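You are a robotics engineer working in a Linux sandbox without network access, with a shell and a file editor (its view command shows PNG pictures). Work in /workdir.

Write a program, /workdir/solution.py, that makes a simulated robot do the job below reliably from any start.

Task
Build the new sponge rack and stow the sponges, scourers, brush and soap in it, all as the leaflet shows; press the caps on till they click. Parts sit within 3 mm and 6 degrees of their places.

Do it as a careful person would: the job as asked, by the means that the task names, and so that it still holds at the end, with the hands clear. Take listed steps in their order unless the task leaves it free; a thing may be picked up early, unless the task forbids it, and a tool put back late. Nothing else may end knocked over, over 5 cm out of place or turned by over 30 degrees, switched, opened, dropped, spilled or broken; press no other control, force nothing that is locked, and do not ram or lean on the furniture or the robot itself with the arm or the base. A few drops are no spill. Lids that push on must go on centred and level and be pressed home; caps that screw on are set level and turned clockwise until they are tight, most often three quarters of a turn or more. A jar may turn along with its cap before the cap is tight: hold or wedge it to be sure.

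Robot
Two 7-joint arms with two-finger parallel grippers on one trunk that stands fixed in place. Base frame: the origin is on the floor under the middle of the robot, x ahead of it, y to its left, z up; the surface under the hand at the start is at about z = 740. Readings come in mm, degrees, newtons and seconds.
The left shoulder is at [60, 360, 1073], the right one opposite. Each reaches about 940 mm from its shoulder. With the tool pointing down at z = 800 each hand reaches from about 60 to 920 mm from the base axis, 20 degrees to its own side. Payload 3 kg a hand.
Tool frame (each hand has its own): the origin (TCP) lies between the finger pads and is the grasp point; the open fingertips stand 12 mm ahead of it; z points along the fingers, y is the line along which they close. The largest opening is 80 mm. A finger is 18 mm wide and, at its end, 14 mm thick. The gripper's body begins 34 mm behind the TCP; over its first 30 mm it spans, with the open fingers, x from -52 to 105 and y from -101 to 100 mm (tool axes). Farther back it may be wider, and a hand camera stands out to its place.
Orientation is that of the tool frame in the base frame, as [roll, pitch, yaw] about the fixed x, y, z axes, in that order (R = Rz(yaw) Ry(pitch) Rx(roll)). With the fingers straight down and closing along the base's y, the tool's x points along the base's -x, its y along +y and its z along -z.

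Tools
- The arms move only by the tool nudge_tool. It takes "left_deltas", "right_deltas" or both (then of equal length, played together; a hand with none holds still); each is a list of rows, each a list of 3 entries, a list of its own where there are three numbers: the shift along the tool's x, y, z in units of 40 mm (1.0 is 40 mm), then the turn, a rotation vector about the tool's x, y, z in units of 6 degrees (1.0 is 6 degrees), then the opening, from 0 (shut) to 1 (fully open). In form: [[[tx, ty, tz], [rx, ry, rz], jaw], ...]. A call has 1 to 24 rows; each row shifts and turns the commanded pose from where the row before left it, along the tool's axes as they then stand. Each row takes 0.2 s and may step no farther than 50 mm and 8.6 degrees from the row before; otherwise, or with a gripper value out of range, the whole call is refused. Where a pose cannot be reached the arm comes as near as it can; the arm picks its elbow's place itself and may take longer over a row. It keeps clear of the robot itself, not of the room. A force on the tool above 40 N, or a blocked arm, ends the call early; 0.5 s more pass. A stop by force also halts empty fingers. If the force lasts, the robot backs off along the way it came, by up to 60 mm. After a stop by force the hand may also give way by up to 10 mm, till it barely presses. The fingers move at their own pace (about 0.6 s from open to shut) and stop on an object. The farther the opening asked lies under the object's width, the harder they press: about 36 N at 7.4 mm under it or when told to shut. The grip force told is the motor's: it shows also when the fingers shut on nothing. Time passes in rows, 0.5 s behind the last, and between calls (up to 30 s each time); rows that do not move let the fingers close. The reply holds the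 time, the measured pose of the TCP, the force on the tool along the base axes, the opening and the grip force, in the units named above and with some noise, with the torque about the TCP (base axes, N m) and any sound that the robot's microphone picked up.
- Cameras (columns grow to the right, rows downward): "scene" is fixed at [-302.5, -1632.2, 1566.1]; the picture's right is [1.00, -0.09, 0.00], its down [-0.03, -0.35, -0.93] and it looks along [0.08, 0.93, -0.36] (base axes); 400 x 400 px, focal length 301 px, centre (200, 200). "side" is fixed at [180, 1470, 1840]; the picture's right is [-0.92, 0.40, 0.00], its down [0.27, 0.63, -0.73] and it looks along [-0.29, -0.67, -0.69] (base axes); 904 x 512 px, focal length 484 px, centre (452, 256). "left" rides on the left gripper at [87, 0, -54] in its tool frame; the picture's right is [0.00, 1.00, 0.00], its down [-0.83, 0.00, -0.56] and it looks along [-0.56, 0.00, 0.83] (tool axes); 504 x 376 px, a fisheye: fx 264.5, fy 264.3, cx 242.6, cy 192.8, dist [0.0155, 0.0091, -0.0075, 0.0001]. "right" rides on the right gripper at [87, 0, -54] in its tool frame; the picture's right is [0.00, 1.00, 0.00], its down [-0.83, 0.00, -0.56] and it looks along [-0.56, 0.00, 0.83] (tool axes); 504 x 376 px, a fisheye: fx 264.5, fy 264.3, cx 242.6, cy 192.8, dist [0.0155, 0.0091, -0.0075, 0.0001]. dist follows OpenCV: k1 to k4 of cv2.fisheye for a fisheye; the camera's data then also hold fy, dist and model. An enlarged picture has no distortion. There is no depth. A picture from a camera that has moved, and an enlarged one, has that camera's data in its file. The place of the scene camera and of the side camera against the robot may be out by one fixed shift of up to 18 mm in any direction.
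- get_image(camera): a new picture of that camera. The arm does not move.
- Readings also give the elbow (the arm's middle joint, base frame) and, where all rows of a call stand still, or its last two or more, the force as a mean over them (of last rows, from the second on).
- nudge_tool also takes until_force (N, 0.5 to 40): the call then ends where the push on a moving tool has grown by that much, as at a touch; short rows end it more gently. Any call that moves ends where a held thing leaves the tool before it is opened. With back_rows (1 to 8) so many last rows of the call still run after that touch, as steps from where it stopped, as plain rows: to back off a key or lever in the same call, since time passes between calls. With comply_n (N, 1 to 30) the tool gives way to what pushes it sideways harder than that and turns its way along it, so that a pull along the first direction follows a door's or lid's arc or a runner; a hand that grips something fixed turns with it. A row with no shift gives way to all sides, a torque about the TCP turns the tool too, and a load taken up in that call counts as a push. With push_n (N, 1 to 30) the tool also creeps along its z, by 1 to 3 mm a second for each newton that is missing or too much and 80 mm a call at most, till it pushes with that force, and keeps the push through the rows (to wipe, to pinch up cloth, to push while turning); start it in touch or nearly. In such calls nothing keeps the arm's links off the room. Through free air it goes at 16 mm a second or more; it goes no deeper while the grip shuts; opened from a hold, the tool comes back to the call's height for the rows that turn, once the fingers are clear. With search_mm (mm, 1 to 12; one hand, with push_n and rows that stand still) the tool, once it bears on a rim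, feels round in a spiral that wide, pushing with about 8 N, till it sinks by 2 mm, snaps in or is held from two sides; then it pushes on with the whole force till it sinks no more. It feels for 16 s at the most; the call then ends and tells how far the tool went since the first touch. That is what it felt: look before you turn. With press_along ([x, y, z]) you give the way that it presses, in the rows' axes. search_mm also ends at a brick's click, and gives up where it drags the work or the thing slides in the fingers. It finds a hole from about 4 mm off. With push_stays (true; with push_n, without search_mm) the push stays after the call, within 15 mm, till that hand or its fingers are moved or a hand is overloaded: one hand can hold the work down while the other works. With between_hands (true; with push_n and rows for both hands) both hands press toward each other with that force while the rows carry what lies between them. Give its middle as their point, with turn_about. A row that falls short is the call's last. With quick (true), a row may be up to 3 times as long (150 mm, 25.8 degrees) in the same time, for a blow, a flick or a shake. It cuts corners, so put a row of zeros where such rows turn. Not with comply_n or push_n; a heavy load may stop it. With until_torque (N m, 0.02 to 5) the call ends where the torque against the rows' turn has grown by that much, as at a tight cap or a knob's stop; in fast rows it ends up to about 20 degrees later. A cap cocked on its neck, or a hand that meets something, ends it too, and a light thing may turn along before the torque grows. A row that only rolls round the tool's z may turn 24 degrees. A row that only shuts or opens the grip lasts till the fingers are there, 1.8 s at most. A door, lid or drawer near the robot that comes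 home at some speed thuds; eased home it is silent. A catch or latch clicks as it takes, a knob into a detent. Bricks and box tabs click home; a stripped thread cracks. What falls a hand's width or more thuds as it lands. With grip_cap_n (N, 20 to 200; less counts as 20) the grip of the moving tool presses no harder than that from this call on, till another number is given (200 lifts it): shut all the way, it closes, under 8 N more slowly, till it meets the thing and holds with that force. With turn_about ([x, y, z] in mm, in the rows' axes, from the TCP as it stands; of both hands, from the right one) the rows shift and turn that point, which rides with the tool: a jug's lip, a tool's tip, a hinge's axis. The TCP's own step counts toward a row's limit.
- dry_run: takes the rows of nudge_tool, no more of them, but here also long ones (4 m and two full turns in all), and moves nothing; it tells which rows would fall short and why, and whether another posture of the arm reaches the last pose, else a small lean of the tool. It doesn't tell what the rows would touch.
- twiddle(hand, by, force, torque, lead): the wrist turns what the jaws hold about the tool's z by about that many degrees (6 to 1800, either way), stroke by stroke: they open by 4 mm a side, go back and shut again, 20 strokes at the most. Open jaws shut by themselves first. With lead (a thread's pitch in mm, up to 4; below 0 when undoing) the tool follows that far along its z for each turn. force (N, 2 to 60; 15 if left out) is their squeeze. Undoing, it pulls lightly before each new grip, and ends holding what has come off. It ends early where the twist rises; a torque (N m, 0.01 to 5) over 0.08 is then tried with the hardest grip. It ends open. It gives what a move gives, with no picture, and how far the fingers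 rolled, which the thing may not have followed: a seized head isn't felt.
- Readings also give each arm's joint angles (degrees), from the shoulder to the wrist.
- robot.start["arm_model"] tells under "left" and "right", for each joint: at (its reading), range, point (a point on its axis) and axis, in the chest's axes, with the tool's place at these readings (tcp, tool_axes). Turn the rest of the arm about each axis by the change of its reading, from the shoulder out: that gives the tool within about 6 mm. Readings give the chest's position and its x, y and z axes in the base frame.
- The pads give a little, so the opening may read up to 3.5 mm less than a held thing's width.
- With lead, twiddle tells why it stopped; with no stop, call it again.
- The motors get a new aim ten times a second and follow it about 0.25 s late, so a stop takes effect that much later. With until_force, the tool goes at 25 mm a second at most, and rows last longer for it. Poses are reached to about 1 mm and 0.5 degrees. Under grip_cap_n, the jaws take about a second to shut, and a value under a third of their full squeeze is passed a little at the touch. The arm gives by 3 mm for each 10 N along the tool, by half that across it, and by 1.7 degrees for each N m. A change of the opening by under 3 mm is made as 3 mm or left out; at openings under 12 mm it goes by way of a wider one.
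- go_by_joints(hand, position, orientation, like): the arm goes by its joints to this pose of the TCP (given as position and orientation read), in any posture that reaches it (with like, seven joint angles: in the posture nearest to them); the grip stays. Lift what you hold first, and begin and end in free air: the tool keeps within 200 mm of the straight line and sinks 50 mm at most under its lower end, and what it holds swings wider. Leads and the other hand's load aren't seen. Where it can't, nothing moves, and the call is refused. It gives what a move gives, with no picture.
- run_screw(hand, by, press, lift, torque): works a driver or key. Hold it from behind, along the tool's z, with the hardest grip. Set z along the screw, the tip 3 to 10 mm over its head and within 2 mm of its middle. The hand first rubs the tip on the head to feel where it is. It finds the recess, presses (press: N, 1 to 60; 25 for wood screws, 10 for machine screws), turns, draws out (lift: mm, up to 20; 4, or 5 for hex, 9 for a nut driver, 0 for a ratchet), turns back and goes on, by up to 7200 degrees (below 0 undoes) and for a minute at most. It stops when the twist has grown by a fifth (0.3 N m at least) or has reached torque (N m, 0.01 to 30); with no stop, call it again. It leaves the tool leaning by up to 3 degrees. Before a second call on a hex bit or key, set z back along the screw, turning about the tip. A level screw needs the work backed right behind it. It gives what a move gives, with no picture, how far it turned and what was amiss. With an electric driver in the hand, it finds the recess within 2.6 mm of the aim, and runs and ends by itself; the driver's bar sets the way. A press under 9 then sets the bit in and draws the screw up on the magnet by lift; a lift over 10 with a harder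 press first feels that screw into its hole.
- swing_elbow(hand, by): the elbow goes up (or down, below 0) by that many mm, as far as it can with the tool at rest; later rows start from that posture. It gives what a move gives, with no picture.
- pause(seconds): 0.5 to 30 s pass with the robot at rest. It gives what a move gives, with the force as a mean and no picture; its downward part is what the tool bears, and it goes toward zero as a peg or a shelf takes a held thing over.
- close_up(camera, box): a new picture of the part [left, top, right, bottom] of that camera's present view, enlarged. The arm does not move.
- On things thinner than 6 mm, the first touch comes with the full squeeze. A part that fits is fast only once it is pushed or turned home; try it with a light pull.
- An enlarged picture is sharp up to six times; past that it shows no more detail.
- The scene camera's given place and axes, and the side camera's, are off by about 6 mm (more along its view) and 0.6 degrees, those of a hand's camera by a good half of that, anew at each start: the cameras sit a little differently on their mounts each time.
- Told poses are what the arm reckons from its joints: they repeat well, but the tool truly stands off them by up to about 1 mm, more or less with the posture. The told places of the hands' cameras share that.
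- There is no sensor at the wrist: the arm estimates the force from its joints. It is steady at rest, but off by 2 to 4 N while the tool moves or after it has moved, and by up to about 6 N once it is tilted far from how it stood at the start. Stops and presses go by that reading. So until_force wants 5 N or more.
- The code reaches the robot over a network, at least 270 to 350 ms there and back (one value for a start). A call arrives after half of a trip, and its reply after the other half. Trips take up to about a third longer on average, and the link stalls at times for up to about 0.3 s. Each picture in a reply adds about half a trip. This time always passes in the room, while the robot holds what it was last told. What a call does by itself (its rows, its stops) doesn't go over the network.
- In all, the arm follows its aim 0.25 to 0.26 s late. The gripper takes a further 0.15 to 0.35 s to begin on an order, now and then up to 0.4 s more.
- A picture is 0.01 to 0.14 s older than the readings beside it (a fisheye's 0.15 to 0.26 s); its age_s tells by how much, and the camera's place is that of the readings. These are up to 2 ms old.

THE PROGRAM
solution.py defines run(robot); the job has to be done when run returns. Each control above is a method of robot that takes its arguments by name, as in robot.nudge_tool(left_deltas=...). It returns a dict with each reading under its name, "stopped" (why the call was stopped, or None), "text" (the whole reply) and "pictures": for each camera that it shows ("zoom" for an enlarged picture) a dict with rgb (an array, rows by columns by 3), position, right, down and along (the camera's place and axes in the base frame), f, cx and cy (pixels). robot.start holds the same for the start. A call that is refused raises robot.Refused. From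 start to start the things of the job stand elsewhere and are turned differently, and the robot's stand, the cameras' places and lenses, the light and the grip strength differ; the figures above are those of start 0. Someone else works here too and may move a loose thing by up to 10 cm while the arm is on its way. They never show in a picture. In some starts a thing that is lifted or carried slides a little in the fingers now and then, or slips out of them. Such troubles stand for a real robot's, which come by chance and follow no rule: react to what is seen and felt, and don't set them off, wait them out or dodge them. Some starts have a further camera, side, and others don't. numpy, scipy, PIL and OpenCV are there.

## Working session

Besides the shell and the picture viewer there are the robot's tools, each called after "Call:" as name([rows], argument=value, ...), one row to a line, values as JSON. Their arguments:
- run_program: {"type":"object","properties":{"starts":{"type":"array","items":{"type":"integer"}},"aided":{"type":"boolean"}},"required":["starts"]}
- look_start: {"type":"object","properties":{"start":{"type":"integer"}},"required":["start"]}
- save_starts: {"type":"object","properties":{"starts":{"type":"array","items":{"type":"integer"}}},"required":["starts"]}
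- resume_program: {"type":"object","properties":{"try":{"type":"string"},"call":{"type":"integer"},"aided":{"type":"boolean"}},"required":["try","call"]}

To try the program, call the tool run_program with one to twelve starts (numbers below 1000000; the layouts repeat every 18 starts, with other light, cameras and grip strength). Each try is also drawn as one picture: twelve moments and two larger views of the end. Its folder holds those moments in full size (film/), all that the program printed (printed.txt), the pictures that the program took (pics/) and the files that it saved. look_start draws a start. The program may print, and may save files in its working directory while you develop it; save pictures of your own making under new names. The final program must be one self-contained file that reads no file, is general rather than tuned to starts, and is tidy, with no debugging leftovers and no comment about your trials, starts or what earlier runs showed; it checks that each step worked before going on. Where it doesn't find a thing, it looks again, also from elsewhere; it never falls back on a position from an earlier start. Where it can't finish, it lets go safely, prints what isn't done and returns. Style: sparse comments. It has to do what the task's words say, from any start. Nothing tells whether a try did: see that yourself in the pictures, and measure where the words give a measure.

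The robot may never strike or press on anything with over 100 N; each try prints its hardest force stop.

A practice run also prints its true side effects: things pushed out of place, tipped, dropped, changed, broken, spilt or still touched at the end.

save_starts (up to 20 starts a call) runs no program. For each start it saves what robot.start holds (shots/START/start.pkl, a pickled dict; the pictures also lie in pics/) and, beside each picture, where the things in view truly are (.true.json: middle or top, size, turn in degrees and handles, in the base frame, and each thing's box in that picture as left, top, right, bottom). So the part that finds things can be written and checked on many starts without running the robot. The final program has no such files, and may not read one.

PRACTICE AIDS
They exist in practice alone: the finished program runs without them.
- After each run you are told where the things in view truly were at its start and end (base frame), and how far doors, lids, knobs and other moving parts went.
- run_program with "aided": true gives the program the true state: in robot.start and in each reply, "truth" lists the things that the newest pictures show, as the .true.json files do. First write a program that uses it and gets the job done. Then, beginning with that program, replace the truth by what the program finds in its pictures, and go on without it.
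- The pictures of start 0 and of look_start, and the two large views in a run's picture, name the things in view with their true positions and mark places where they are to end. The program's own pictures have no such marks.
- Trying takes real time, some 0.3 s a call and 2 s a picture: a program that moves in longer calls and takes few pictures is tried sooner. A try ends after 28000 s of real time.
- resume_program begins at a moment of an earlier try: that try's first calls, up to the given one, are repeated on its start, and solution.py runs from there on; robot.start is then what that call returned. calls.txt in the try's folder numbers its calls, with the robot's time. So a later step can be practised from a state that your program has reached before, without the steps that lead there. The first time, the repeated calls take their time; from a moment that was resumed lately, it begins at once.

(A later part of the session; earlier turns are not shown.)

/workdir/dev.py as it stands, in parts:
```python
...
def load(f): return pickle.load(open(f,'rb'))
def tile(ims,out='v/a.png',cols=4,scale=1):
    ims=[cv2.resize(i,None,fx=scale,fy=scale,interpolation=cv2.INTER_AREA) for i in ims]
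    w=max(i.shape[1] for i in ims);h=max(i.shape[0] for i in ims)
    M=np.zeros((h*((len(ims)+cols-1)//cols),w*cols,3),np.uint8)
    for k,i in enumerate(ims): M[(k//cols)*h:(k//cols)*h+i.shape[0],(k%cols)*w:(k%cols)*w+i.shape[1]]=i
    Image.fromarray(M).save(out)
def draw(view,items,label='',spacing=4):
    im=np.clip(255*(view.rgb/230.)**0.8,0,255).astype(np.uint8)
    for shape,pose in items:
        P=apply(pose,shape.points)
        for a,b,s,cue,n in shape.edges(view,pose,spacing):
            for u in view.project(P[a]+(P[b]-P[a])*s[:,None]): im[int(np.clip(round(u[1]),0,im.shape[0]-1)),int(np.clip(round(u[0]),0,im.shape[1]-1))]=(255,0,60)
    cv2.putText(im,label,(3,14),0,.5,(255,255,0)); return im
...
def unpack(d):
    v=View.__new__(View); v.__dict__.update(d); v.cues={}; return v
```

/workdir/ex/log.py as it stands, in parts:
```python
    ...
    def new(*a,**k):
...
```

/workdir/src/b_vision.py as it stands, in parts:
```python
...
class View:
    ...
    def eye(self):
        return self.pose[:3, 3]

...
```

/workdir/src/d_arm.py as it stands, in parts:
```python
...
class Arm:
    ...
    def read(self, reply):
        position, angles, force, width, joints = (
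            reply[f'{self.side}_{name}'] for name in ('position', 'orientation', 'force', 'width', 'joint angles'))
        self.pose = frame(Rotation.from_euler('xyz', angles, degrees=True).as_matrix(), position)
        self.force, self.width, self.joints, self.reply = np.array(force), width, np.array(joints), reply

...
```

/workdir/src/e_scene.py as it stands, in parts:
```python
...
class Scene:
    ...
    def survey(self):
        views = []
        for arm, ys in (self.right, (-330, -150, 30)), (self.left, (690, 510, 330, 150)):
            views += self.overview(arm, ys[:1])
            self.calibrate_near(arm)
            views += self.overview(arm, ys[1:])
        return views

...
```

```bash
cd /workdir && cat src/e_scene.py src/f_job.py
```

```text
# ---------------------------------------------------------------- what lies where

@dataclass(eq=False)
class Thing:
    kind: Kind
    pose: np.ndarray = None
    placed: bool = False

    @property
    def centre(self):
        return apply(self.pose, self.kind.middle)

    def outline(self, margin=0.0):
        kind = self.kind
        return apply(self.pose, kind.hull + margin * unit(kind.hull - kind.middle))


class Scene:
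    """Knows where the things are, and moves the hands' cameras to find out."""

    def __init__(self, robot):
        self.left, self.right = self.arms = Arm(robot, 'left'), Arm(robot, 'right')
        self.base, self.leaflet = Thing(BASE), Thing(LEAFLET)
        self.stock = [Thing(kind) for kind in STOCK]
        self.floor = TABLE + 130
        self.fixed = []
        self.active = None

    def known(self, *but):
        return [t for t in (self.base, self.leaflet, *self.stock) if t.pose is not None and t not in but]

    def space(self, *but):
        return Space([apply(t.pose, t.kind.cloud) for t in self.known(*but)] + self.fixed, self.floor)

    def travel(self, arm, goal, space=None, load=None):
        route = (space or self.space()).route(arm, arm.aim, arm.joints, goal, arm.width, load)
        if not route:
            raise Trouble(f'no clear way for the {arm.side} arm')
        arm.go(*route[0])

    def park(self, arm):
        goal = tool_down((340, arm.sign * 600, 1100), arm.sign * 40)
        if gap(arm.aim, goal)[0] > 1:
            self.travel(arm, goal)

    def use(self, arm):
        """One arm works at a time, the other waits at its side."""
        if arm is not self.active:
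            self.park(self.left if arm is self.right else self.right)
            self.active = arm

    def viewpoint(self, arm, points, before=(), but=(), distance=None, steepness=62):
        """Takes the camera to where it sees the points well, from another side than the views before."""
        self.use(arm)
        space, others = self.space(), self.space(*but).points
        centre = (points.min(0) + points.max(0)) / 2
        size = norm(points - centre).max()
        distance = distance or 150 + 1.25 * size
        probes = points[np.linspace(0, len(points) - 1, 24).astype(int)]
        others = others[(norm(others - centre) < distance) & (others[:, 2] > points[:, 2].min() + 2)]
        options = []
        for yaw, lean, above, further in itertools.product(range(-180, 180, 30), (0, -12, -24, 15), (8, 20), (1, 1.35)):
            tool = tool_down((0, 0, 0), yaw, lean)
            sight = (tool @ CAMERA @ turn(X, above))[:3, 2]
            tool[:3, 3] = centre - sight * distance * further - (tool @ CAMERA)[:3, 3]
            local = apply(inverse(tool @ CAMERA), probes)
            down = np.degrees(np.arctan2(local[:, 1], local[:, 2]))
            far, twisted = gap(arm.aim, tool)
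            cost = far / 25 + twisted / 8 + abs(90 - angle(sight, -Z) - steepness) + 50 * (further - 1)
            cost += 100 * np.mean((down < -37) | (down > 17))
            cost += sum(2.5 * max(0, 38 - angle(sight, centre - view.eye)) for view in before)
            options.append((cost, tool))
        options = [(cost + 150 * covered(probes, apply(tool, CAMERA[:3, 3]), others), tool) for cost, tool in options]
        for _, tool in sorted(options, key=lambda option: option[0]):
            if space.room(tool, arm.width) > 14 and arm.posture(tool) is not None:
                route = space.route(arm, arm.aim, arm.joints, tool, arm.width)
                if route:
                    arm.go(*route[0])
                    return
        raise Trouble(f'the {arm.side} camera finds no place to look from')

    def view(self, arm, points, *args, margin=8.0, **options):
        self.viewpoint(arm, points, *args, **options)
        return arm.look(points, margin)

    def overview(self, arm, ys, x=520, **options):
        """Wide views from above, along the worktop."""
        square = box((-200, 0, 200), (-200, 0, 200), (0,))
        return [self.view(arm, square + [x, y, MAT], margin=50, distance=460, **{'steepness': 90, **options}) for y in ys]

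    def calibrate(self, arm, sights, spread, reach):
        """Finds how the camera sits on the hand. The first six numbers move it about the pads."""
        start, pads = arm.mount.copy(), shift(*inverse(CAMERA)[:3, 3])

        def change(v):
            return about(pads, varied(np.eye(4), v[:6]))

        def as_seen(view, pose):
            return lambda v: about(view.told, inverse(change(v))) @ pose(v)

        v, agreed = adjust([(shape, view, as_seen(view, pose), slack) for shape, view, pose, slack in sights],
                           spread, reach, 0.4, 10)
        arm.mount[:] = change(v) @ start
        return v, np.concatenate(agreed).mean()

    def calibrate_near(self, arm):
        sights = []
        for opening in 24, OPEN:
            arm.grip(opening)
            shape = pads_shape(arm.width)
            view = arm.look(apply(arm.pose, shape.points), 14, hide_fingers=False)
            sights.append((shape, view, lambda v, tool=view.told @ inverse(CAMERA): tool, 0.08))
        self.pads=getattr(self,'pads',{}); self.pads[arm.side]=sights
        return self.calibrate(arm, sights, [4, 4, 6, 0.3, 0.3, 0.3], 6.0)[1]

    def calibrate_far(self, arm):
        base, views = self.base.pose, []
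        for x, half, distance in (0, 150, None), (0, 150, None), (-105, 45, 200), (105, 45, 200):
            points = apply(base, box((x - half, x + half), (-55, 55), (7, 27)))
            views.append(self.view(arm, points, views, [self.base], distance, margin=15))
        sights = [(BASE.shape, view, lambda v: varied(base, v[6:]), 0.7) for view in views]
        self.cal=getattr(self,'cal',{}); self.cal[arm.side]=views
        v, share = self.calibrate(arm, sights, [0, 0, 0, 0.6, 0.6, 0.2, 6, 6, 1, 0, 0, 1.5], 6.0)
        self.base.pose = varied(base, v[6:])
        return share

    def survey(self):
        views = []
        for arm, ys in (self.right, (-330, -150, 30)), (self.left, (690, 510, 330, 150)):
            views += self.overview(arm, ys[:1])
            self.calibrate_near(arm)
            views += self.overview(arm, ys[1:])
        return views

    def unblocked(self, thing, views):
        """The views without what solid things in front of this one cover."""
        solid = [t for t in self.known(thing, self.base, self.leaflet) if not t.kind.airy and norm(t.centre - thing.centre) < 250]
        return [view.without(t.outline(1) for t in solid if t.centre[2] > thing.centre[2] + 2
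                             or norm(t.centre - view.eye) < norm(thing.centre - view.eye) - thing.kind.size) for view in views]

    def refine(self, thing, views, reach=7.0, doubt=False):
        """The thing's pose as the views show it, and how well it fits."""
        kind, views = thing.kind, self.unblocked(thing, views)
        centre = shift(*thing.centre)
        loose = min(np.degrees(reach / kind.size), 20)
        guesses = [thing.pose] + ([about(centre, change) @ thing.pose for change in kind.doubts(thing.pose)] if doubt else [])
        pose, share = max((fit(kind.shape, guess, views, centre, [reach] * 3 + [loose] * 3, reach, kind.rough) for guess in guesses),
                          key=lambda found: found[1])
        rest = 90 * round(tilt(pose) / 90)
        if abs(tilt(pose) - rest) < np.degrees(2.5 * kind.rough / kind.size):
            centre = shift(*apply(pose, kind.middle))
            level = about(centre, turn(unit(np.cross(Z, pose[:3, 2])), rest - tilt(pose))) @ pose
            return fit(kind.shape, level, views, centre, [2, 2, 2, 0, 0, loose], 3 * kind.rough, kind.rough)
        return pose, share

    def inspect(self, arm, *things):
        """Two close views of the things, from different sides."""
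        points, views = np.vstack([t.outline() for t in things]), []
        for _ in range(2):
            views.append(self.view(arm, points, views, things, margin=12))
        return views

    def locate(self, arm, thing):
        for _ in range(4):
            views = self.inspect(arm, thing)
            before = thing.centre
            pose, share = self.refine(thing, views, doubt=not thing.placed)
            if share < thing.kind.good:
                self.search(thing, views)
                continue
            thing.pose = pose
            if norm(thing.centre - before) < 12:
                return views
        raise Trouble(f'the {thing.kind.name} cannot be made out')


def covered(probes, eye, cloud):
    """The share of the probes that the cloud hides from the eye."""
    rays, reach = unit(probes - eye), norm(probes - eye)
    along = (cloud - eye) @ rays.T
    aside = ((cloud - eye) ** 2).sum(1)[:, None] - along ** 2
    return np.mean(np.minimum(((aside < 9) & (along < reach - 6)).sum(0), 3)) / 3


# ---------------------------------------------------------------- the job

@dataclass(eq=False)
class Slot:
    """A place in the rack: a point on the part, or between the two parts, that it goes by."""
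    kind: Kind
    parents: list
    point: tuple
    depth: float = 0.0      # how far it slides into or onto them
    drop: float = 0.0       # how far under that point its underside ends
    thing: Thing = None

    @property
    def goal(self):
        points = [apply(parent.thing.pose, self.point) for parent in self.parents]
        along = points[1] - points[0] if len(points) > 1 else self.parents[0].thing.pose[:3, 0]
        return flat(*np.mean(points, 0) - self.drop * Z, heading(along))


def leaflet_steps(base):
    """The leaflet's steps in order; x runs to the right as seen from the rack's teal front."""
    base = Slot(BASE, [], (), thing=base)
    pan = Slot(PAN, [base], (0, 0, 7))
    short = [Slot(SHORT_POST, [base], (x, 0, 7), 20) for x in (-PITCH, PITCH)]
    lower = Slot(SPONGE_BASKET, short, (0, 0, 72), 32, 48)
    sponges = [Slot(kind, [lower], (x, 0, z)) for kind, x, z in
               ((YELLOW, -58, 3), (RED, 58, 3), (GREEN, -58, 31), (BLUE, 58, 27))]
    tall = [Slot(TALL_POST, [post], (0, 0, 72), 18, 18) for post in short]
    upper = Slot(BRUSH_BASKET, tall, (0, 0, 108), 24, 40)
    caps = [Slot(CAP, [post], (0, 0, 108), 10, 10) for post in tall]
    rest = [Slot(kind, [upper], (x, 0, 3)) for kind, x in ((SCOURER, 87), (SCOURER, 29), (BRUSH, -29), (SOAP, -87))]
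    return [pan, *short, lower, *sponges, *tall, upper, *caps, *rest]


@dataclass
class Way:
    """Which hand takes a thing, how, and which way round it is put down."""
    arm: Arm
    grip: np.ndarray
    width: float
    opening: float
    goal: np.ndarray


def alike(kind, pose):
    """All poses in which the thing sits as it does in this one."""
    return [pose @ turn(Z, yaw) for yaw in range(0, 360, kind.period or 15)]


def miss(kind, pose, goal):
    """How far (mm along x, y, z and degrees) a thing is from its goal."""
    turned = min(gap(pose, same)[1] for same in alike(kind, goal)) if kind.period else angle(pose[:3, 2], goal[:3, 2])
    return apply(pose, kind.middle) - apply(goal, kind.middle), turned


def backed(tool, distance):
    """The tool drawn back as nearly upward as it can without its fingers moving sideways."""
    return shift(*distance * unit(Z - tool[:3, 1] * tool[2, 1])) @ tool


def grips(kind, pose):
    """Ways to take the thing where it lies, as (cost, tool in its frame, width)."""
    lying = tilt(pose) > 35
    across = heading(np.cross(pose[2, :3], Z)) + 90 if tilt(pose) > 1 else 0
    for rank, (point, way, width) in enumerate(kind.holds):
        yaws = (way, way + 180) if way is not None else across + np.arange(0, 360, 180 if lying else 15)
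        leans = range(-135, 136, 15) if kind.rolls else (0, -15, 15, -30, 30) if way is None else (0, -10, 10, -20, 20)
        for yaw, lean, back in itertools.product(yaws, leans, (0, 3, 5.5) if kind.rolls and lying else (0, 2.5) if kind is CAP else (0,)):
            grip = tool_down(point, yaw, lean) @ shift(z=-3 - back)
            tool = pose @ grip
            slant = angle(tool[:3, 2], -Z)
            if slant < 50 and abs(tool[2, 1]) < 0.5:
                yield 4 * rank + 0.4 * slant + 0.6 * abs(lean) + 2 * back + 60 * abs(tool[2, 1]), grip, width


class Planner:
    """Finds a hand, a grip and a route that bring a thing from one pose to another."""

    def __init__(self, scene, thing):
        self.scene, self.kind = scene, thing.kind
        self.space = scene.space(thing)
        self.itself = Space([thing.kind.cloud], floor=-1e9)
        self.memory = {}

    def room(self, tool, opening):
        """The clearance of the tool at a thing and on its way there; the hand's counts less than the fingers'."""
        key = tool.round(1).tobytes(), opening
        if key not in self.memory:
            least = self.space.FAR
            for pose in tool, backed(tool, 12), backed(tool, 30):
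                if least > 0:
                    least = min(least, self.space.clearance(pose, finger_boxes(opening)), self.space.clearance(pose, HAND) - 3)
            self.memory[key] = least
        return self.memory[key]

    def posture(self, arm, tool):
        key = tool.round(1).tobytes(), arm.side
        if key not in self.memory:
            joints = arm.posture(tool)
            self.memory[key] = joints if joints is not None and self.space.spares(arm, joints) else None
        return self.memory[key]

    def picks(self, pose):
        found = []
        for cost, grip, width in grips(self.kind, pose):
            if self.itself.clearance(grip, np.append(HAND, finger_boxes(width + 7), 0)) < 1:
                continue
            rooms = [(self.room(pose @ grip, width + spare), spare) for spare in (8, 13, 20)]
            room, spare = max(rooms, key=lambda option: min(option[0], option[1] / 2))
            if room > 0.8:
                found.append((cost + 5 * max(0, 6 - min(room, spare / 2)), grip, width, min(width + spare, OPEN)))
        return found

    def way(self, pose, goals, depth=0.0, favourite=None):
        options = []
        for arm, (cost, grip, width, opening) in itertools.product(self.scene.arms, self.picks(pose)):
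            tool = pose @ grip
            span = norm((tool[:3, 3] - arm.shoulder)[:2])
            twist = abs(wrap(heading(tool[:3, 1]) - 90 - heading(tool[:3, 3] - arm.shoulder)))
            cost += twist / 10 + max(0, span - 650) / 10 + 30 * (arm is not favourite)
            options.append((cost, Way(arm, grip, width, opening, None)))
        best = None
        for cost, way in sorted(options, key=lambda option: option[0]):
            if best and cost >= best[0]:
                break
            arm, tool = way.arm, pose @ way.grip
            ends = [(gap(tool, goal @ way.grip)[1] / 10 + 6 * max(0, 4 - self.room(goal @ way.grip, way.width + 6)), goal)
                    for goal in goals if self.room(goal @ way.grip, way.width + 6) > 0.3]
            for extra, goal in sorted(ends, key=lambda end: end[0]):
                if (best and cost + extra >= best[0]) or self.posture(arm, tool) is None:
                    break
                if self.posture(arm, goal @ way.grip) is not None and self.carries(way, tool, goal @ way.grip, depth):
                    way.goal, best = goal, (cost + extra, way)
                    break

    def carries(self, way, start, end, depth):
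        arm, lifted, above = way.arm, raised(start, LIFT), raised(end, depth + HOVER)
        joints = self.space.trace(arm, self.posture(arm, start), between(start, lifted, 30))
        route = joints is not None and self.space.route(arm, lifted, joints, above, way.width, (self.kind, way.grip))
        return bool(route) and self.space.trace(arm, route[1], between(above, end, 30)) is not None


LIFT, HOVER = 45.0, 35.0


class Job(Scene):
    def __init__(self, robot):
        super().__init__(robot)
        self.slots = leaflet_steps(self.base)
        self.held = None

    def plan(self, thing, slot, favourite):
        planner = Planner(self, thing)
        way = planner.way(thing.pose, alike(thing.kind, slot.goal), slot.depth, favourite)
        if not way:
            raise Trouble(f'no hand can bring the {thing.kind.name} to its place')
        return way

    def confirm(self, thing, views, reach):
        pose, share = self.refine(thing, views, reach)
        if share < thing.kind.good * 0.8:
            raise Trouble(f'the {thing.kind.name} is no longer where it was')
        thing.pose = pose

    def pick(self, thing, way, views):
        arm, kind = way.arm, thing.kind
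        behind = 12 - apply(inverse(way.grip), kind.hull)[:, 2].min()
        self.travel(arm, backed(thing.pose @ way.grip, np.clip(behind + 22, LIFT, 70)))
        arm.grip(way.opening)
        self.confirm(thing, [arm.look(thing.outline())], 2.0)
        self.confirm(thing, views + [arm.look(thing.outline())], 3.0)
        tool = thing.pose @ way.grip
        arm.go(backed(tool, np.clip(behind + 22, LIFT, 70)))
        if not arm.feel(tool, stride=4) and gap(arm.pose, tool)[0] > 2:
            raise Trouble(f'the fingers met something above the {kind.name}')
        pose, share = fit(kind.shape, thing.pose, [arm.look(thing.outline())], shift(*thing.centre), [1.5, 1.5, 0.3, 0, 0, 1], 5, kind.rough, 0.2)
        off = apply(inverse(arm.pose) @ pose @ way.grip, 3 * Z) - 3 * Z
        if share < kind.good * 0.7 or norm(off) > 4:
            raise Trouble(f'the {kind.name} is not between the fingers')
        arm.grip(max(way.width - 12, 0), kind.squeeze)
        if not way.width - kind.give - 0.5 < arm.width < way.width + 3:
            raise Trouble(f'the grip on the {kind.name} reads {arm.width} mm')
        way.grip = way.grip @ shift(-off[0], 0, -off[2])
        self.held = thing
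        arm.go(raised(arm.aim, LIFT), stride=8)

    def check_grip(self, thing, way):
        """Looks how the thing hangs in the hand, which may have changed since it was taken."""
        arm, kind = way.arm, thing.kind
        if arm.width < way.width - kind.give - 0.5:
            raise Trouble(f'the {kind.name} has slipped out')
        thing.pose = arm.pose @ inverse(way.grip)
        view = arm.look(thing.outline(), 15)
        centre = arm.pose @ swing(Z, unit(arm.pose[2, :3] * [1, 0, 1]))
        pose, share = fit(kind.shape, thing.pose, [view], centre, [1, 0.3, 3, 0.5, 2, 0.5], 4, kind.rough, 0.15)
        way.grip = inverse(pose) @ arm.pose
        thing.pose = pose

    def place(self, thing, way, depth):
        arm, kind = way.arm, thing.kind
        self.travel(arm, raised(way.goal @ way.grip, depth + HOVER), self.space(thing), (kind, way.grip))
        self.check_grip(thing, way)
        tool = way.goal @ way.grip
        arm.go(raised(tool, depth + HOVER - 5))
        arm.feel(raised(tool, depth + 6), stride=4)
        lag = arm.aim @ inverse(arm.pose)
        arm.feel(lag @ raised(tool, -2 if depth else -0.5), 25 if kind is CAP else 7, 2.5)
        left = (arm.pose - tool)[2, 3]
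        self.note = left
        thing.pose = arm.pose @ inverse(way.grip)
        self.release(arm, way.width + 6)

    def release(self, arm, opening):
        arm.grip(opening)
        self.held = None
        arm.feel(backed(arm.aim, 20), 10, 5)
        arm.go(backed(arm.aim, 45))
        arm.grip(OPEN)

    def put(self, slot):
        thing = slot.thing = min((t for t in self.stock if t.kind is slot.kind and not t.placed),
                                 key=lambda t: norm(t.centre - slot.goal[:3, 3]))
        arm = self.plan(thing, slot, self.active).arm
        for parent in slot.parents:
            self.locate(arm, parent.thing)
        views = self.locate(arm, thing)
        way = self.plan(thing, slot, arm)
        self.pick(thing, way, views)
        self.place(thing, way, slot.depth)
        thing.pose = min(alike(thing.kind, thing.pose), key=lambda pose: gap(pose, slot.goal)[1])
        thing.placed = True
        self.locate(arm, thing)
        return miss(thing.kind, thing.pose, slot.goal)
```

```bash
cd /workdir && cat ex/log.py ex/e4.py ex/e3.py dev.py build.py tr.py t6.py
```

```text
import pickle, time, traceback
from PIL import Image
LOG=open('log.txt','w'); SHOTS=[]; CLOCK=[0,0]
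def log(*a): print(f'[{CLOCK[0]} {CLOCK[1]:.0f}s]',*a,file=LOG,flush=True)
def show(p): return np.round([*p[:3,3],heading(p[:3,0]),angle(p[:3,2],Z)],1).tolist()
def pack(v):
    d=dict(v.__dict__); d['cues']={}; return d
def draw(view,items,label='',spacing=4):
    im=np.clip(255*(view.rgb/230.)**0.8,0,255).astype(np.uint8)
    for shape,pose in items:
        P=apply(pose,shape.points)
        for a,b,s,cue,n in shape.edges(view,pose,spacing):
            for u in view.project(P[a]+(P[b]-P[a])*s[:,None]): im[int(np.clip(round(u[1]),0,im.shape[0]-1)),int(np.clip(round(u[0]),0,im.shape[1]-1))]=(255,0,60)
    cv2.putText(im,label,(3,14),0,.5,(255,255,0)); return im
def snap(views,kind,pose,label,guess=None):
    n=len(SHOTS); SHOTS.append(label)
    Image.fromarray(np.hstack([draw(v,[(kind.shape,pose)],f'{n} {label}') for v in views])).save(f'f{n:03d}.jpg',quality=88)
    pickle.dump((kind.name,pose,guess,[pack(v) for v in views]),open(f'f{n:03d}.pkl','wb'))
    return n
def wrap_method(cls,name,after=None,before=None):
    old=getattr(cls,name)
    def new(*a,**k):
        if before: before(*a,**k)
        t=time.process_time()
        try: r=old(*a,**k)
        except Trouble as e:
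            if not getattr(e,'told',0): log('TROUBLE in',name,e); e.told=1
            raise
        if after: after(r,time.process_time()-t,*a,**k)
        return r
    setattr(cls,name,new)
class Spy:
    def __init__(s,robot): s.r=robot; s.start=robot.start; s.Refused=robot.Refused
    def __getattr__(s,n):
        def f(**k):
            r=getattr(s.r,n)(**k); CLOCK[0]+=1; CLOCK[1]=r.get('time_s',CLOCK[1])
            side='left' if 'left_deltas' in k else 'right'
            extra={a:b for a,b in r.items() if not a.startswith(('left_','right_','chest')) and a not in('text','pictures','truth','time_s','stopped')}
            if r.get('stopped') or (extra and n!='dry_run'): log('  ',side,str(r['stopped'])[:110],extra,r.get(side+'_position'),r.get(side+'_force'),r.get(side+'_width'))
            return r
        return f
DEPTH=[0]
def _refine(r,t,s,thing,views,*a,**k):
    DEPTH[0]-=1
    log(' refine',thing.kind.name,show(r[0]),'share %.2f'%r[1],'moved',np.round(apply(r[0],thing.kind.middle)-thing.centre,1).tolist(),'f',snap(views,thing.kind,r[0],thing.kind.name,thing.pose))
wrap_method(Scene,'refine',_refine,lambda *a,**k:DEPTH.__setitem__(0,DEPTH[0]+1))
_fit=fit
def fit(shape,pose,views,*a,**k):
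    r=_fit(shape,pose,views,*a,**k)
    if not DEPTH[0]:
        kind=[k for k in STOCK+[BASE,LEAFLET] if k.shape is shape][0]
        log(' fit',kind.name,'share %.2f'%r[1],'moved',np.round(apply(r[0],kind.middle)-apply(pose,kind.middle),1).tolist(),rotvec(r[0]@inverse(pose)).round(1).tolist(),'f',snap(views,kind,r[0],kind.name+' fit',pose))
    return r
def _plan(w,t,s,thing,slot,*a):
    T=thing.pose@w.grip; P=w.goal@w.grip
    log('plan',thing.kind.name,w.arm.side,'slant %.0f->%.0f'%(angle(T[:3,2],-Z),angle(P[:3,2],-Z)),'yaw %.0f->%.0f'%(heading(T[:3,1])-90,heading(P[:3,1])-90),'grip',w.grip[:3,3].round().tolist(),'open',w.opening,'goal',show(w.goal),'%.1fs'%t)
wrap_method(Job,'plan',_plan)
wrap_method(Job,'pick',lambda r,t,s,thing,w,*a:log('picked width',w.arm.width,w.arm.force))
wrap_method(Job,'release',None,lambda s,arm,*a:log('release at',show(arm.pose),'aim',show(arm.aim),arm.force,'width',arm.width,'left',getattr(s,'note',None)))
wrap_method(Job,'put',lambda r,t,s,slot,*a:log('PUT',slot.kind.name,r,'cpu %.0f'%t))
def seed(S,robot,arm):
    T={}
    for t in robot.start['truth']: T[(t['name'],tuple(t['centre']))]=t
    free=list(T.values())
    for th in [S.base]+S.stock:
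        for t in free:
            if all(w in t['name'] for w in th.kind.name.split()) and (th.kind.name!='brush' or 'pot' in t['name']):
                th.pose=flat(*t['centre'],t['yaw'])@shift(*-th.kind.middle); free.remove(t); break
def search(S,thing,views):
    log('SEARCH',thing.kind.name); raise Trouble('lost')
Scene.search=search
def run(robot):
    robot=Spy(robot)
    S=Job(robot)
    views=S.survey()
    seed(S,robot,None); S.leaflet.pose=S.base.pose@shift(y=125)
    S.leaflet.pose=flat(698,150,740,-90)
    for arm in S.right,S.left: S.calibrate_far(arm)
    pickle.dump(dict(views=[pack(v) for v in views],cal={k:[pack(v) for v in V] for k,V in S.cal.items()},base=S.base.pose,pads={a:[(pack(v),t(0),2*s.points[-1,1]*-1-2) for s,v,t,_ in p] for a,p in S.pads.items()}),open('survey.pkl','wb'))
    S.floor=TABLE
    caps=[t for t in S.stock if t.kind is CAP]
    caps[0].pose=flat(377.5,-64.4,750); caps[1].pose=flat(388.9,-309.7,750.6,-99.6)@turn(Y,90)@shift(z=-10)
    for slot in S.slots:
        try: S.put(slot)
        except Trouble as e:
            log('FAILED',e); break
        finally:
            r=robot.get_image(camera='side'); log('truth',[(t['name'],t['centre'],t['yaw'],t['tilt']) for t in r['truth'] if norm(np.array(t['centre'])-S.base.centre)<200 and t['centre'][0]>500 and slot.kind.name.split()[0] in t['name']])
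import pickle
def pack(v):
    d=dict(v.__dict__); d['cues']={}; return d
def run(robot):
    S=Scene(robot)
    views=S.survey()
    t=[t for t in robot.start['truth'] if t['name']=='rack base']
    t=t[0]
    S.base.pose=flat(*t['centre'][:2],740,t['yaw']); S.leaflet.pose=S.base.pose@shift(y=125)
    for arm in S.left,S.right:
        q=S.calibrate_far(arm)
    pickle.dump(dict(views=[pack(v) for v in views],cal={k:[pack(v) for v in V] for k,V in S.cal.items()},base=S.base.pose,pads={a:[(pack(v),t(0),2*s.points[-1,1]*-1-2) for s,v,t,_ in p] for a,p in S.pads.items()}),open('survey.pkl','wb'))
import glob,pickle,json,os,sys,time
for _f in sorted(glob.glob('/workdir/src/[a-y]_*.py')): exec(compile(open(_f).read(),_f,'exec'))
from PIL import Image
np.set_printoptions(suppress=True,linewidth=200)
def load(f): return pickle.load(open(f,'rb'))
def tile(ims,out='v/a.png',cols=4,scale=1):
    ims=[cv2.resize(i,None,fx=scale,fy=scale,interpolation=cv2.INTER_AREA) for i in ims]
    w=max(i.shape[1] for i in ims);h=max(i.shape[0] for i in ims)
    M=np.zeros((h*((len(ims)+cols-1)//cols),w*cols,3),np.uint8)
    for k,i in enumerate(ims): M[(k//cols)*h:(k//cols)*h+i.shape[0],(k%cols)*w:(k%cols)*w+i.shape[1]]=i
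    Image.fromarray(M).save(out)
def draw(view,items,label='',spacing=4):
    im=np.clip(255*(view.rgb/230.)**0.8,0,255).astype(np.uint8)
    for shape,pose in items:
        P=apply(pose,shape.points)
        for a,b,s,cue,n in shape.edges(view,pose,spacing):
            for u in view.project(P[a]+(P[b]-P[a])*s[:,None]): im[int(np.clip(round(u[1]),0,im.shape[0]-1)),int(np.clip(round(u[0]),0,im.shape[1]-1))]=(255,0,60)
    cv2.putText(im,label,(3,14),0,.5,(255,255,0)); return im
def show(p): return np.round([*p[:3,3],heading(p[:3,0]),angle(p[:3,2],Z)],1).tolist()
def truth(s):
    things={}
    for f in glob.glob(f'/workdir/shots/{s}/pics/*.true.json'):
        for t in json.load(open(f))['things']: things[(t['name'],tuple(t['centre']))]=t
    return list(things.values())
def unpack(d):
    v=View.__new__(View); v.__dict__.update(d); v.cues={}; return v
import glob,sys
src=''.join(open(f).read() for f in sorted(glob.glob('/workdir/src/[a-y]_*.py')))
src+=''.join(open(f).read() for f in (sys.argv[1:] or ['/workdir/src/z_run.py']))
open('/workdir/solution.py','w').write(src); compile(src,'s','exec')
import json,glob,sys,pickle
for s in range(18):
    things={}
    d=pickle.load(open(f'shots/{s}/start.pkl','rb'))
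    print('==',s, d['left_position'], d['right_position'], d['chest position'], list(d['pictures']))
    for f in glob.glob(f'shots/{s}/pics/*.true.json'):
        for t in json.load(open(f))['things']:
            things[(t['name'],tuple(t['centre']))]=t
    for k in sorted(things):
        t=things[k]
        print('  ',t['name'],t['centre'],t['size'],t['yaw'],t['tilt'],t['foot_top_z'], {a:b for a,b in t.items() if a not in('name','centre','size','yaw','tilt','foot_top_z','box')} or '')
exec(open('dev.py').read())
def find(kind,views,known,region=WORKTOP,lies=None,log=None):
    views=[v.without([apply(p,k.middle+(k.hull-k.middle)*(1+3/k.size)) for k,p in known]) for v in views]
    out=[]
    for pose in scan(kind.shape,lies or kind.lies(747),views,region,5):
        c=shift(*apply(pose,kind.middle))
        p,sh=fit(kind.shape,pose,views,c,[8,8,5,5,5,8] if kind not in(BASE,LEAFLET) else [8,8,5,0,0,3],8,1.2,2.0)
        out.append((round(sh,2),p))
    return out
for s in map(int,sys.argv[1:]):
    M=shift(z=-7)
    V=[View(load(f'runs/006_start{s}/{n}.pkl'),M,450) for n in 'R1 R2 L1 L2'.split()]
    T=truth(s); known=[]; t0=time.time(); line=''
    for kind in [BASE]+[BRUSH_BASKET,SPONGE_BASKET]+STOCK[2:]:
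        t=time.time()
        lies=[flat(0,0,740,y) for y in range(-111,-68,3)] if kind is BASE else None
        out=find(kind,V,known,lies=lies)
        if not out: print(kind.name,'none'); continue
        sh,p=max(out,key=lambda o:o[0]); known.append((kind,p))
        c=apply(p,kind.middle); tt=min(T,key=lambda t:norm(c-t['centre']))
        ok=kind.name.split()[0] in tt['name'] and norm(c-tt['centre'])<12
        line+=f" {kind.name[:7]}:{norm(c-tt['centre']):.0f}{'' if ok or kind is CAP else ' BAD '+tt['name']}{[float(o[0]) for o in out[:3]]}"+(f'{time.time()-t:.0f}s' if time.time()-t>3 else '')
    print(s,round(time.time()-t0),line)
    tile([draw(v,[(k.shape,p) for k,p in known]) for v in V],f'v/s{s}.png')
```

```bash
cd /workdir && tail -n +250 runs/012_start0/log.txt | cut -c1-220 | grep -v "times; it"; python - <<'E'
from PIL import Image
a=[Image.open(f'runs/012_start0/f{n:03d}.jpg') for n in (28,30,31)]
W=max(i.width for i in a);H=sum(i.height for i in a)
M=Image.new('RGB',(W,H));y=0
for i in a: M.paste(i,(0,y));y+=i.height
M.save('v/a.png')
E
```

```text
[193 386s]  refine yellow sponge [449.7, -99.0, 750.5, -87.3, 0.0] share 0.02 moved [-0.0, -0.2, 0.3] f 31
[193 386s] TROUBLE in pick the yellow sponge is no longer where it was
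[193 386s] FAILED the yellow sponge is no longer where it was
[194 386s]    right None {'taken': ''} None None None
[194 386s] truth []
```

View /workdir/v/a.png

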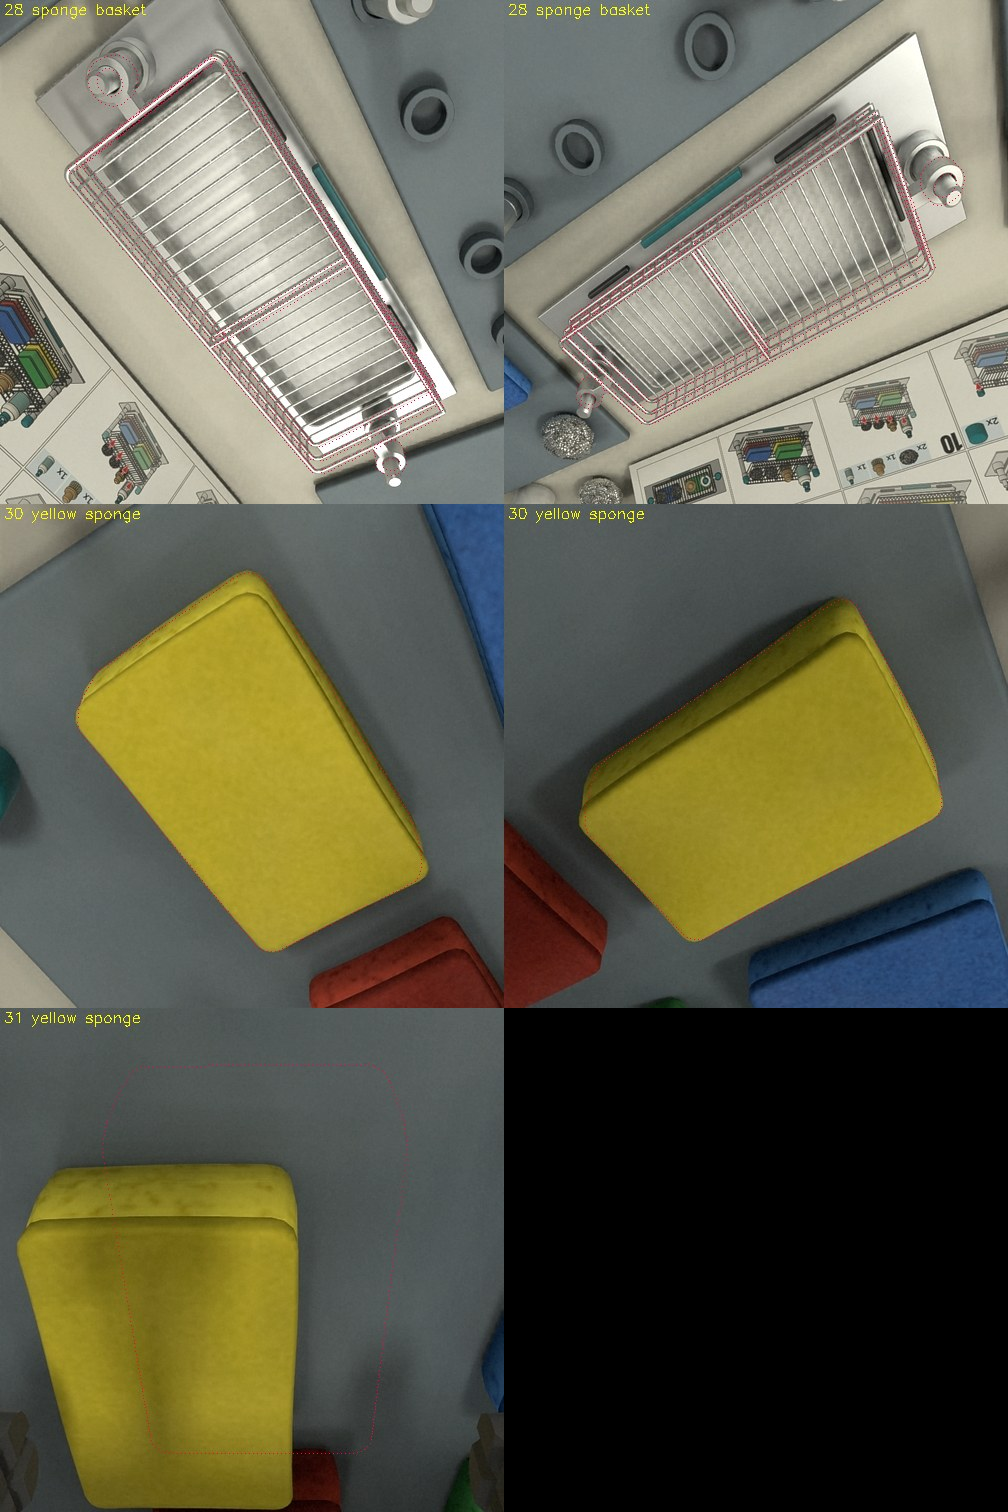

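```bash
cd /workdir && python build.py ex/e3.py && cat > t7.py <<'E'
exec(open('dev.py').read())
d=load('runs/012_start0/survey.pkl')
V=[unpack(v) for v in d['views']]
print([ (v.eye.round(),round(v.f),v.rgb.shape) for v in V])
tile([draw(v,[]) for v in V],'v/a.png',4)
E
python t7.py
```

```text
[(array([ 502., -329., 1216.]), 370, (504, 504, 3)), (array([ 501., -148., 1215.]), 378, (504, 504, 3)), (array([ 502.,   32., 1215.]), 378, (504, 504, 3)), (array([ 503.,  693., 1217.]), 372, (504, 504, 3)), (array([ 502.,  513., 1216.]), 378, (504, 504, 3)), (array([ 502.,  333., 1216.]), 378, (504, 504, 3)), (array([ 502.,  153., 1216.]), 378, (504, 504, 3))]
```

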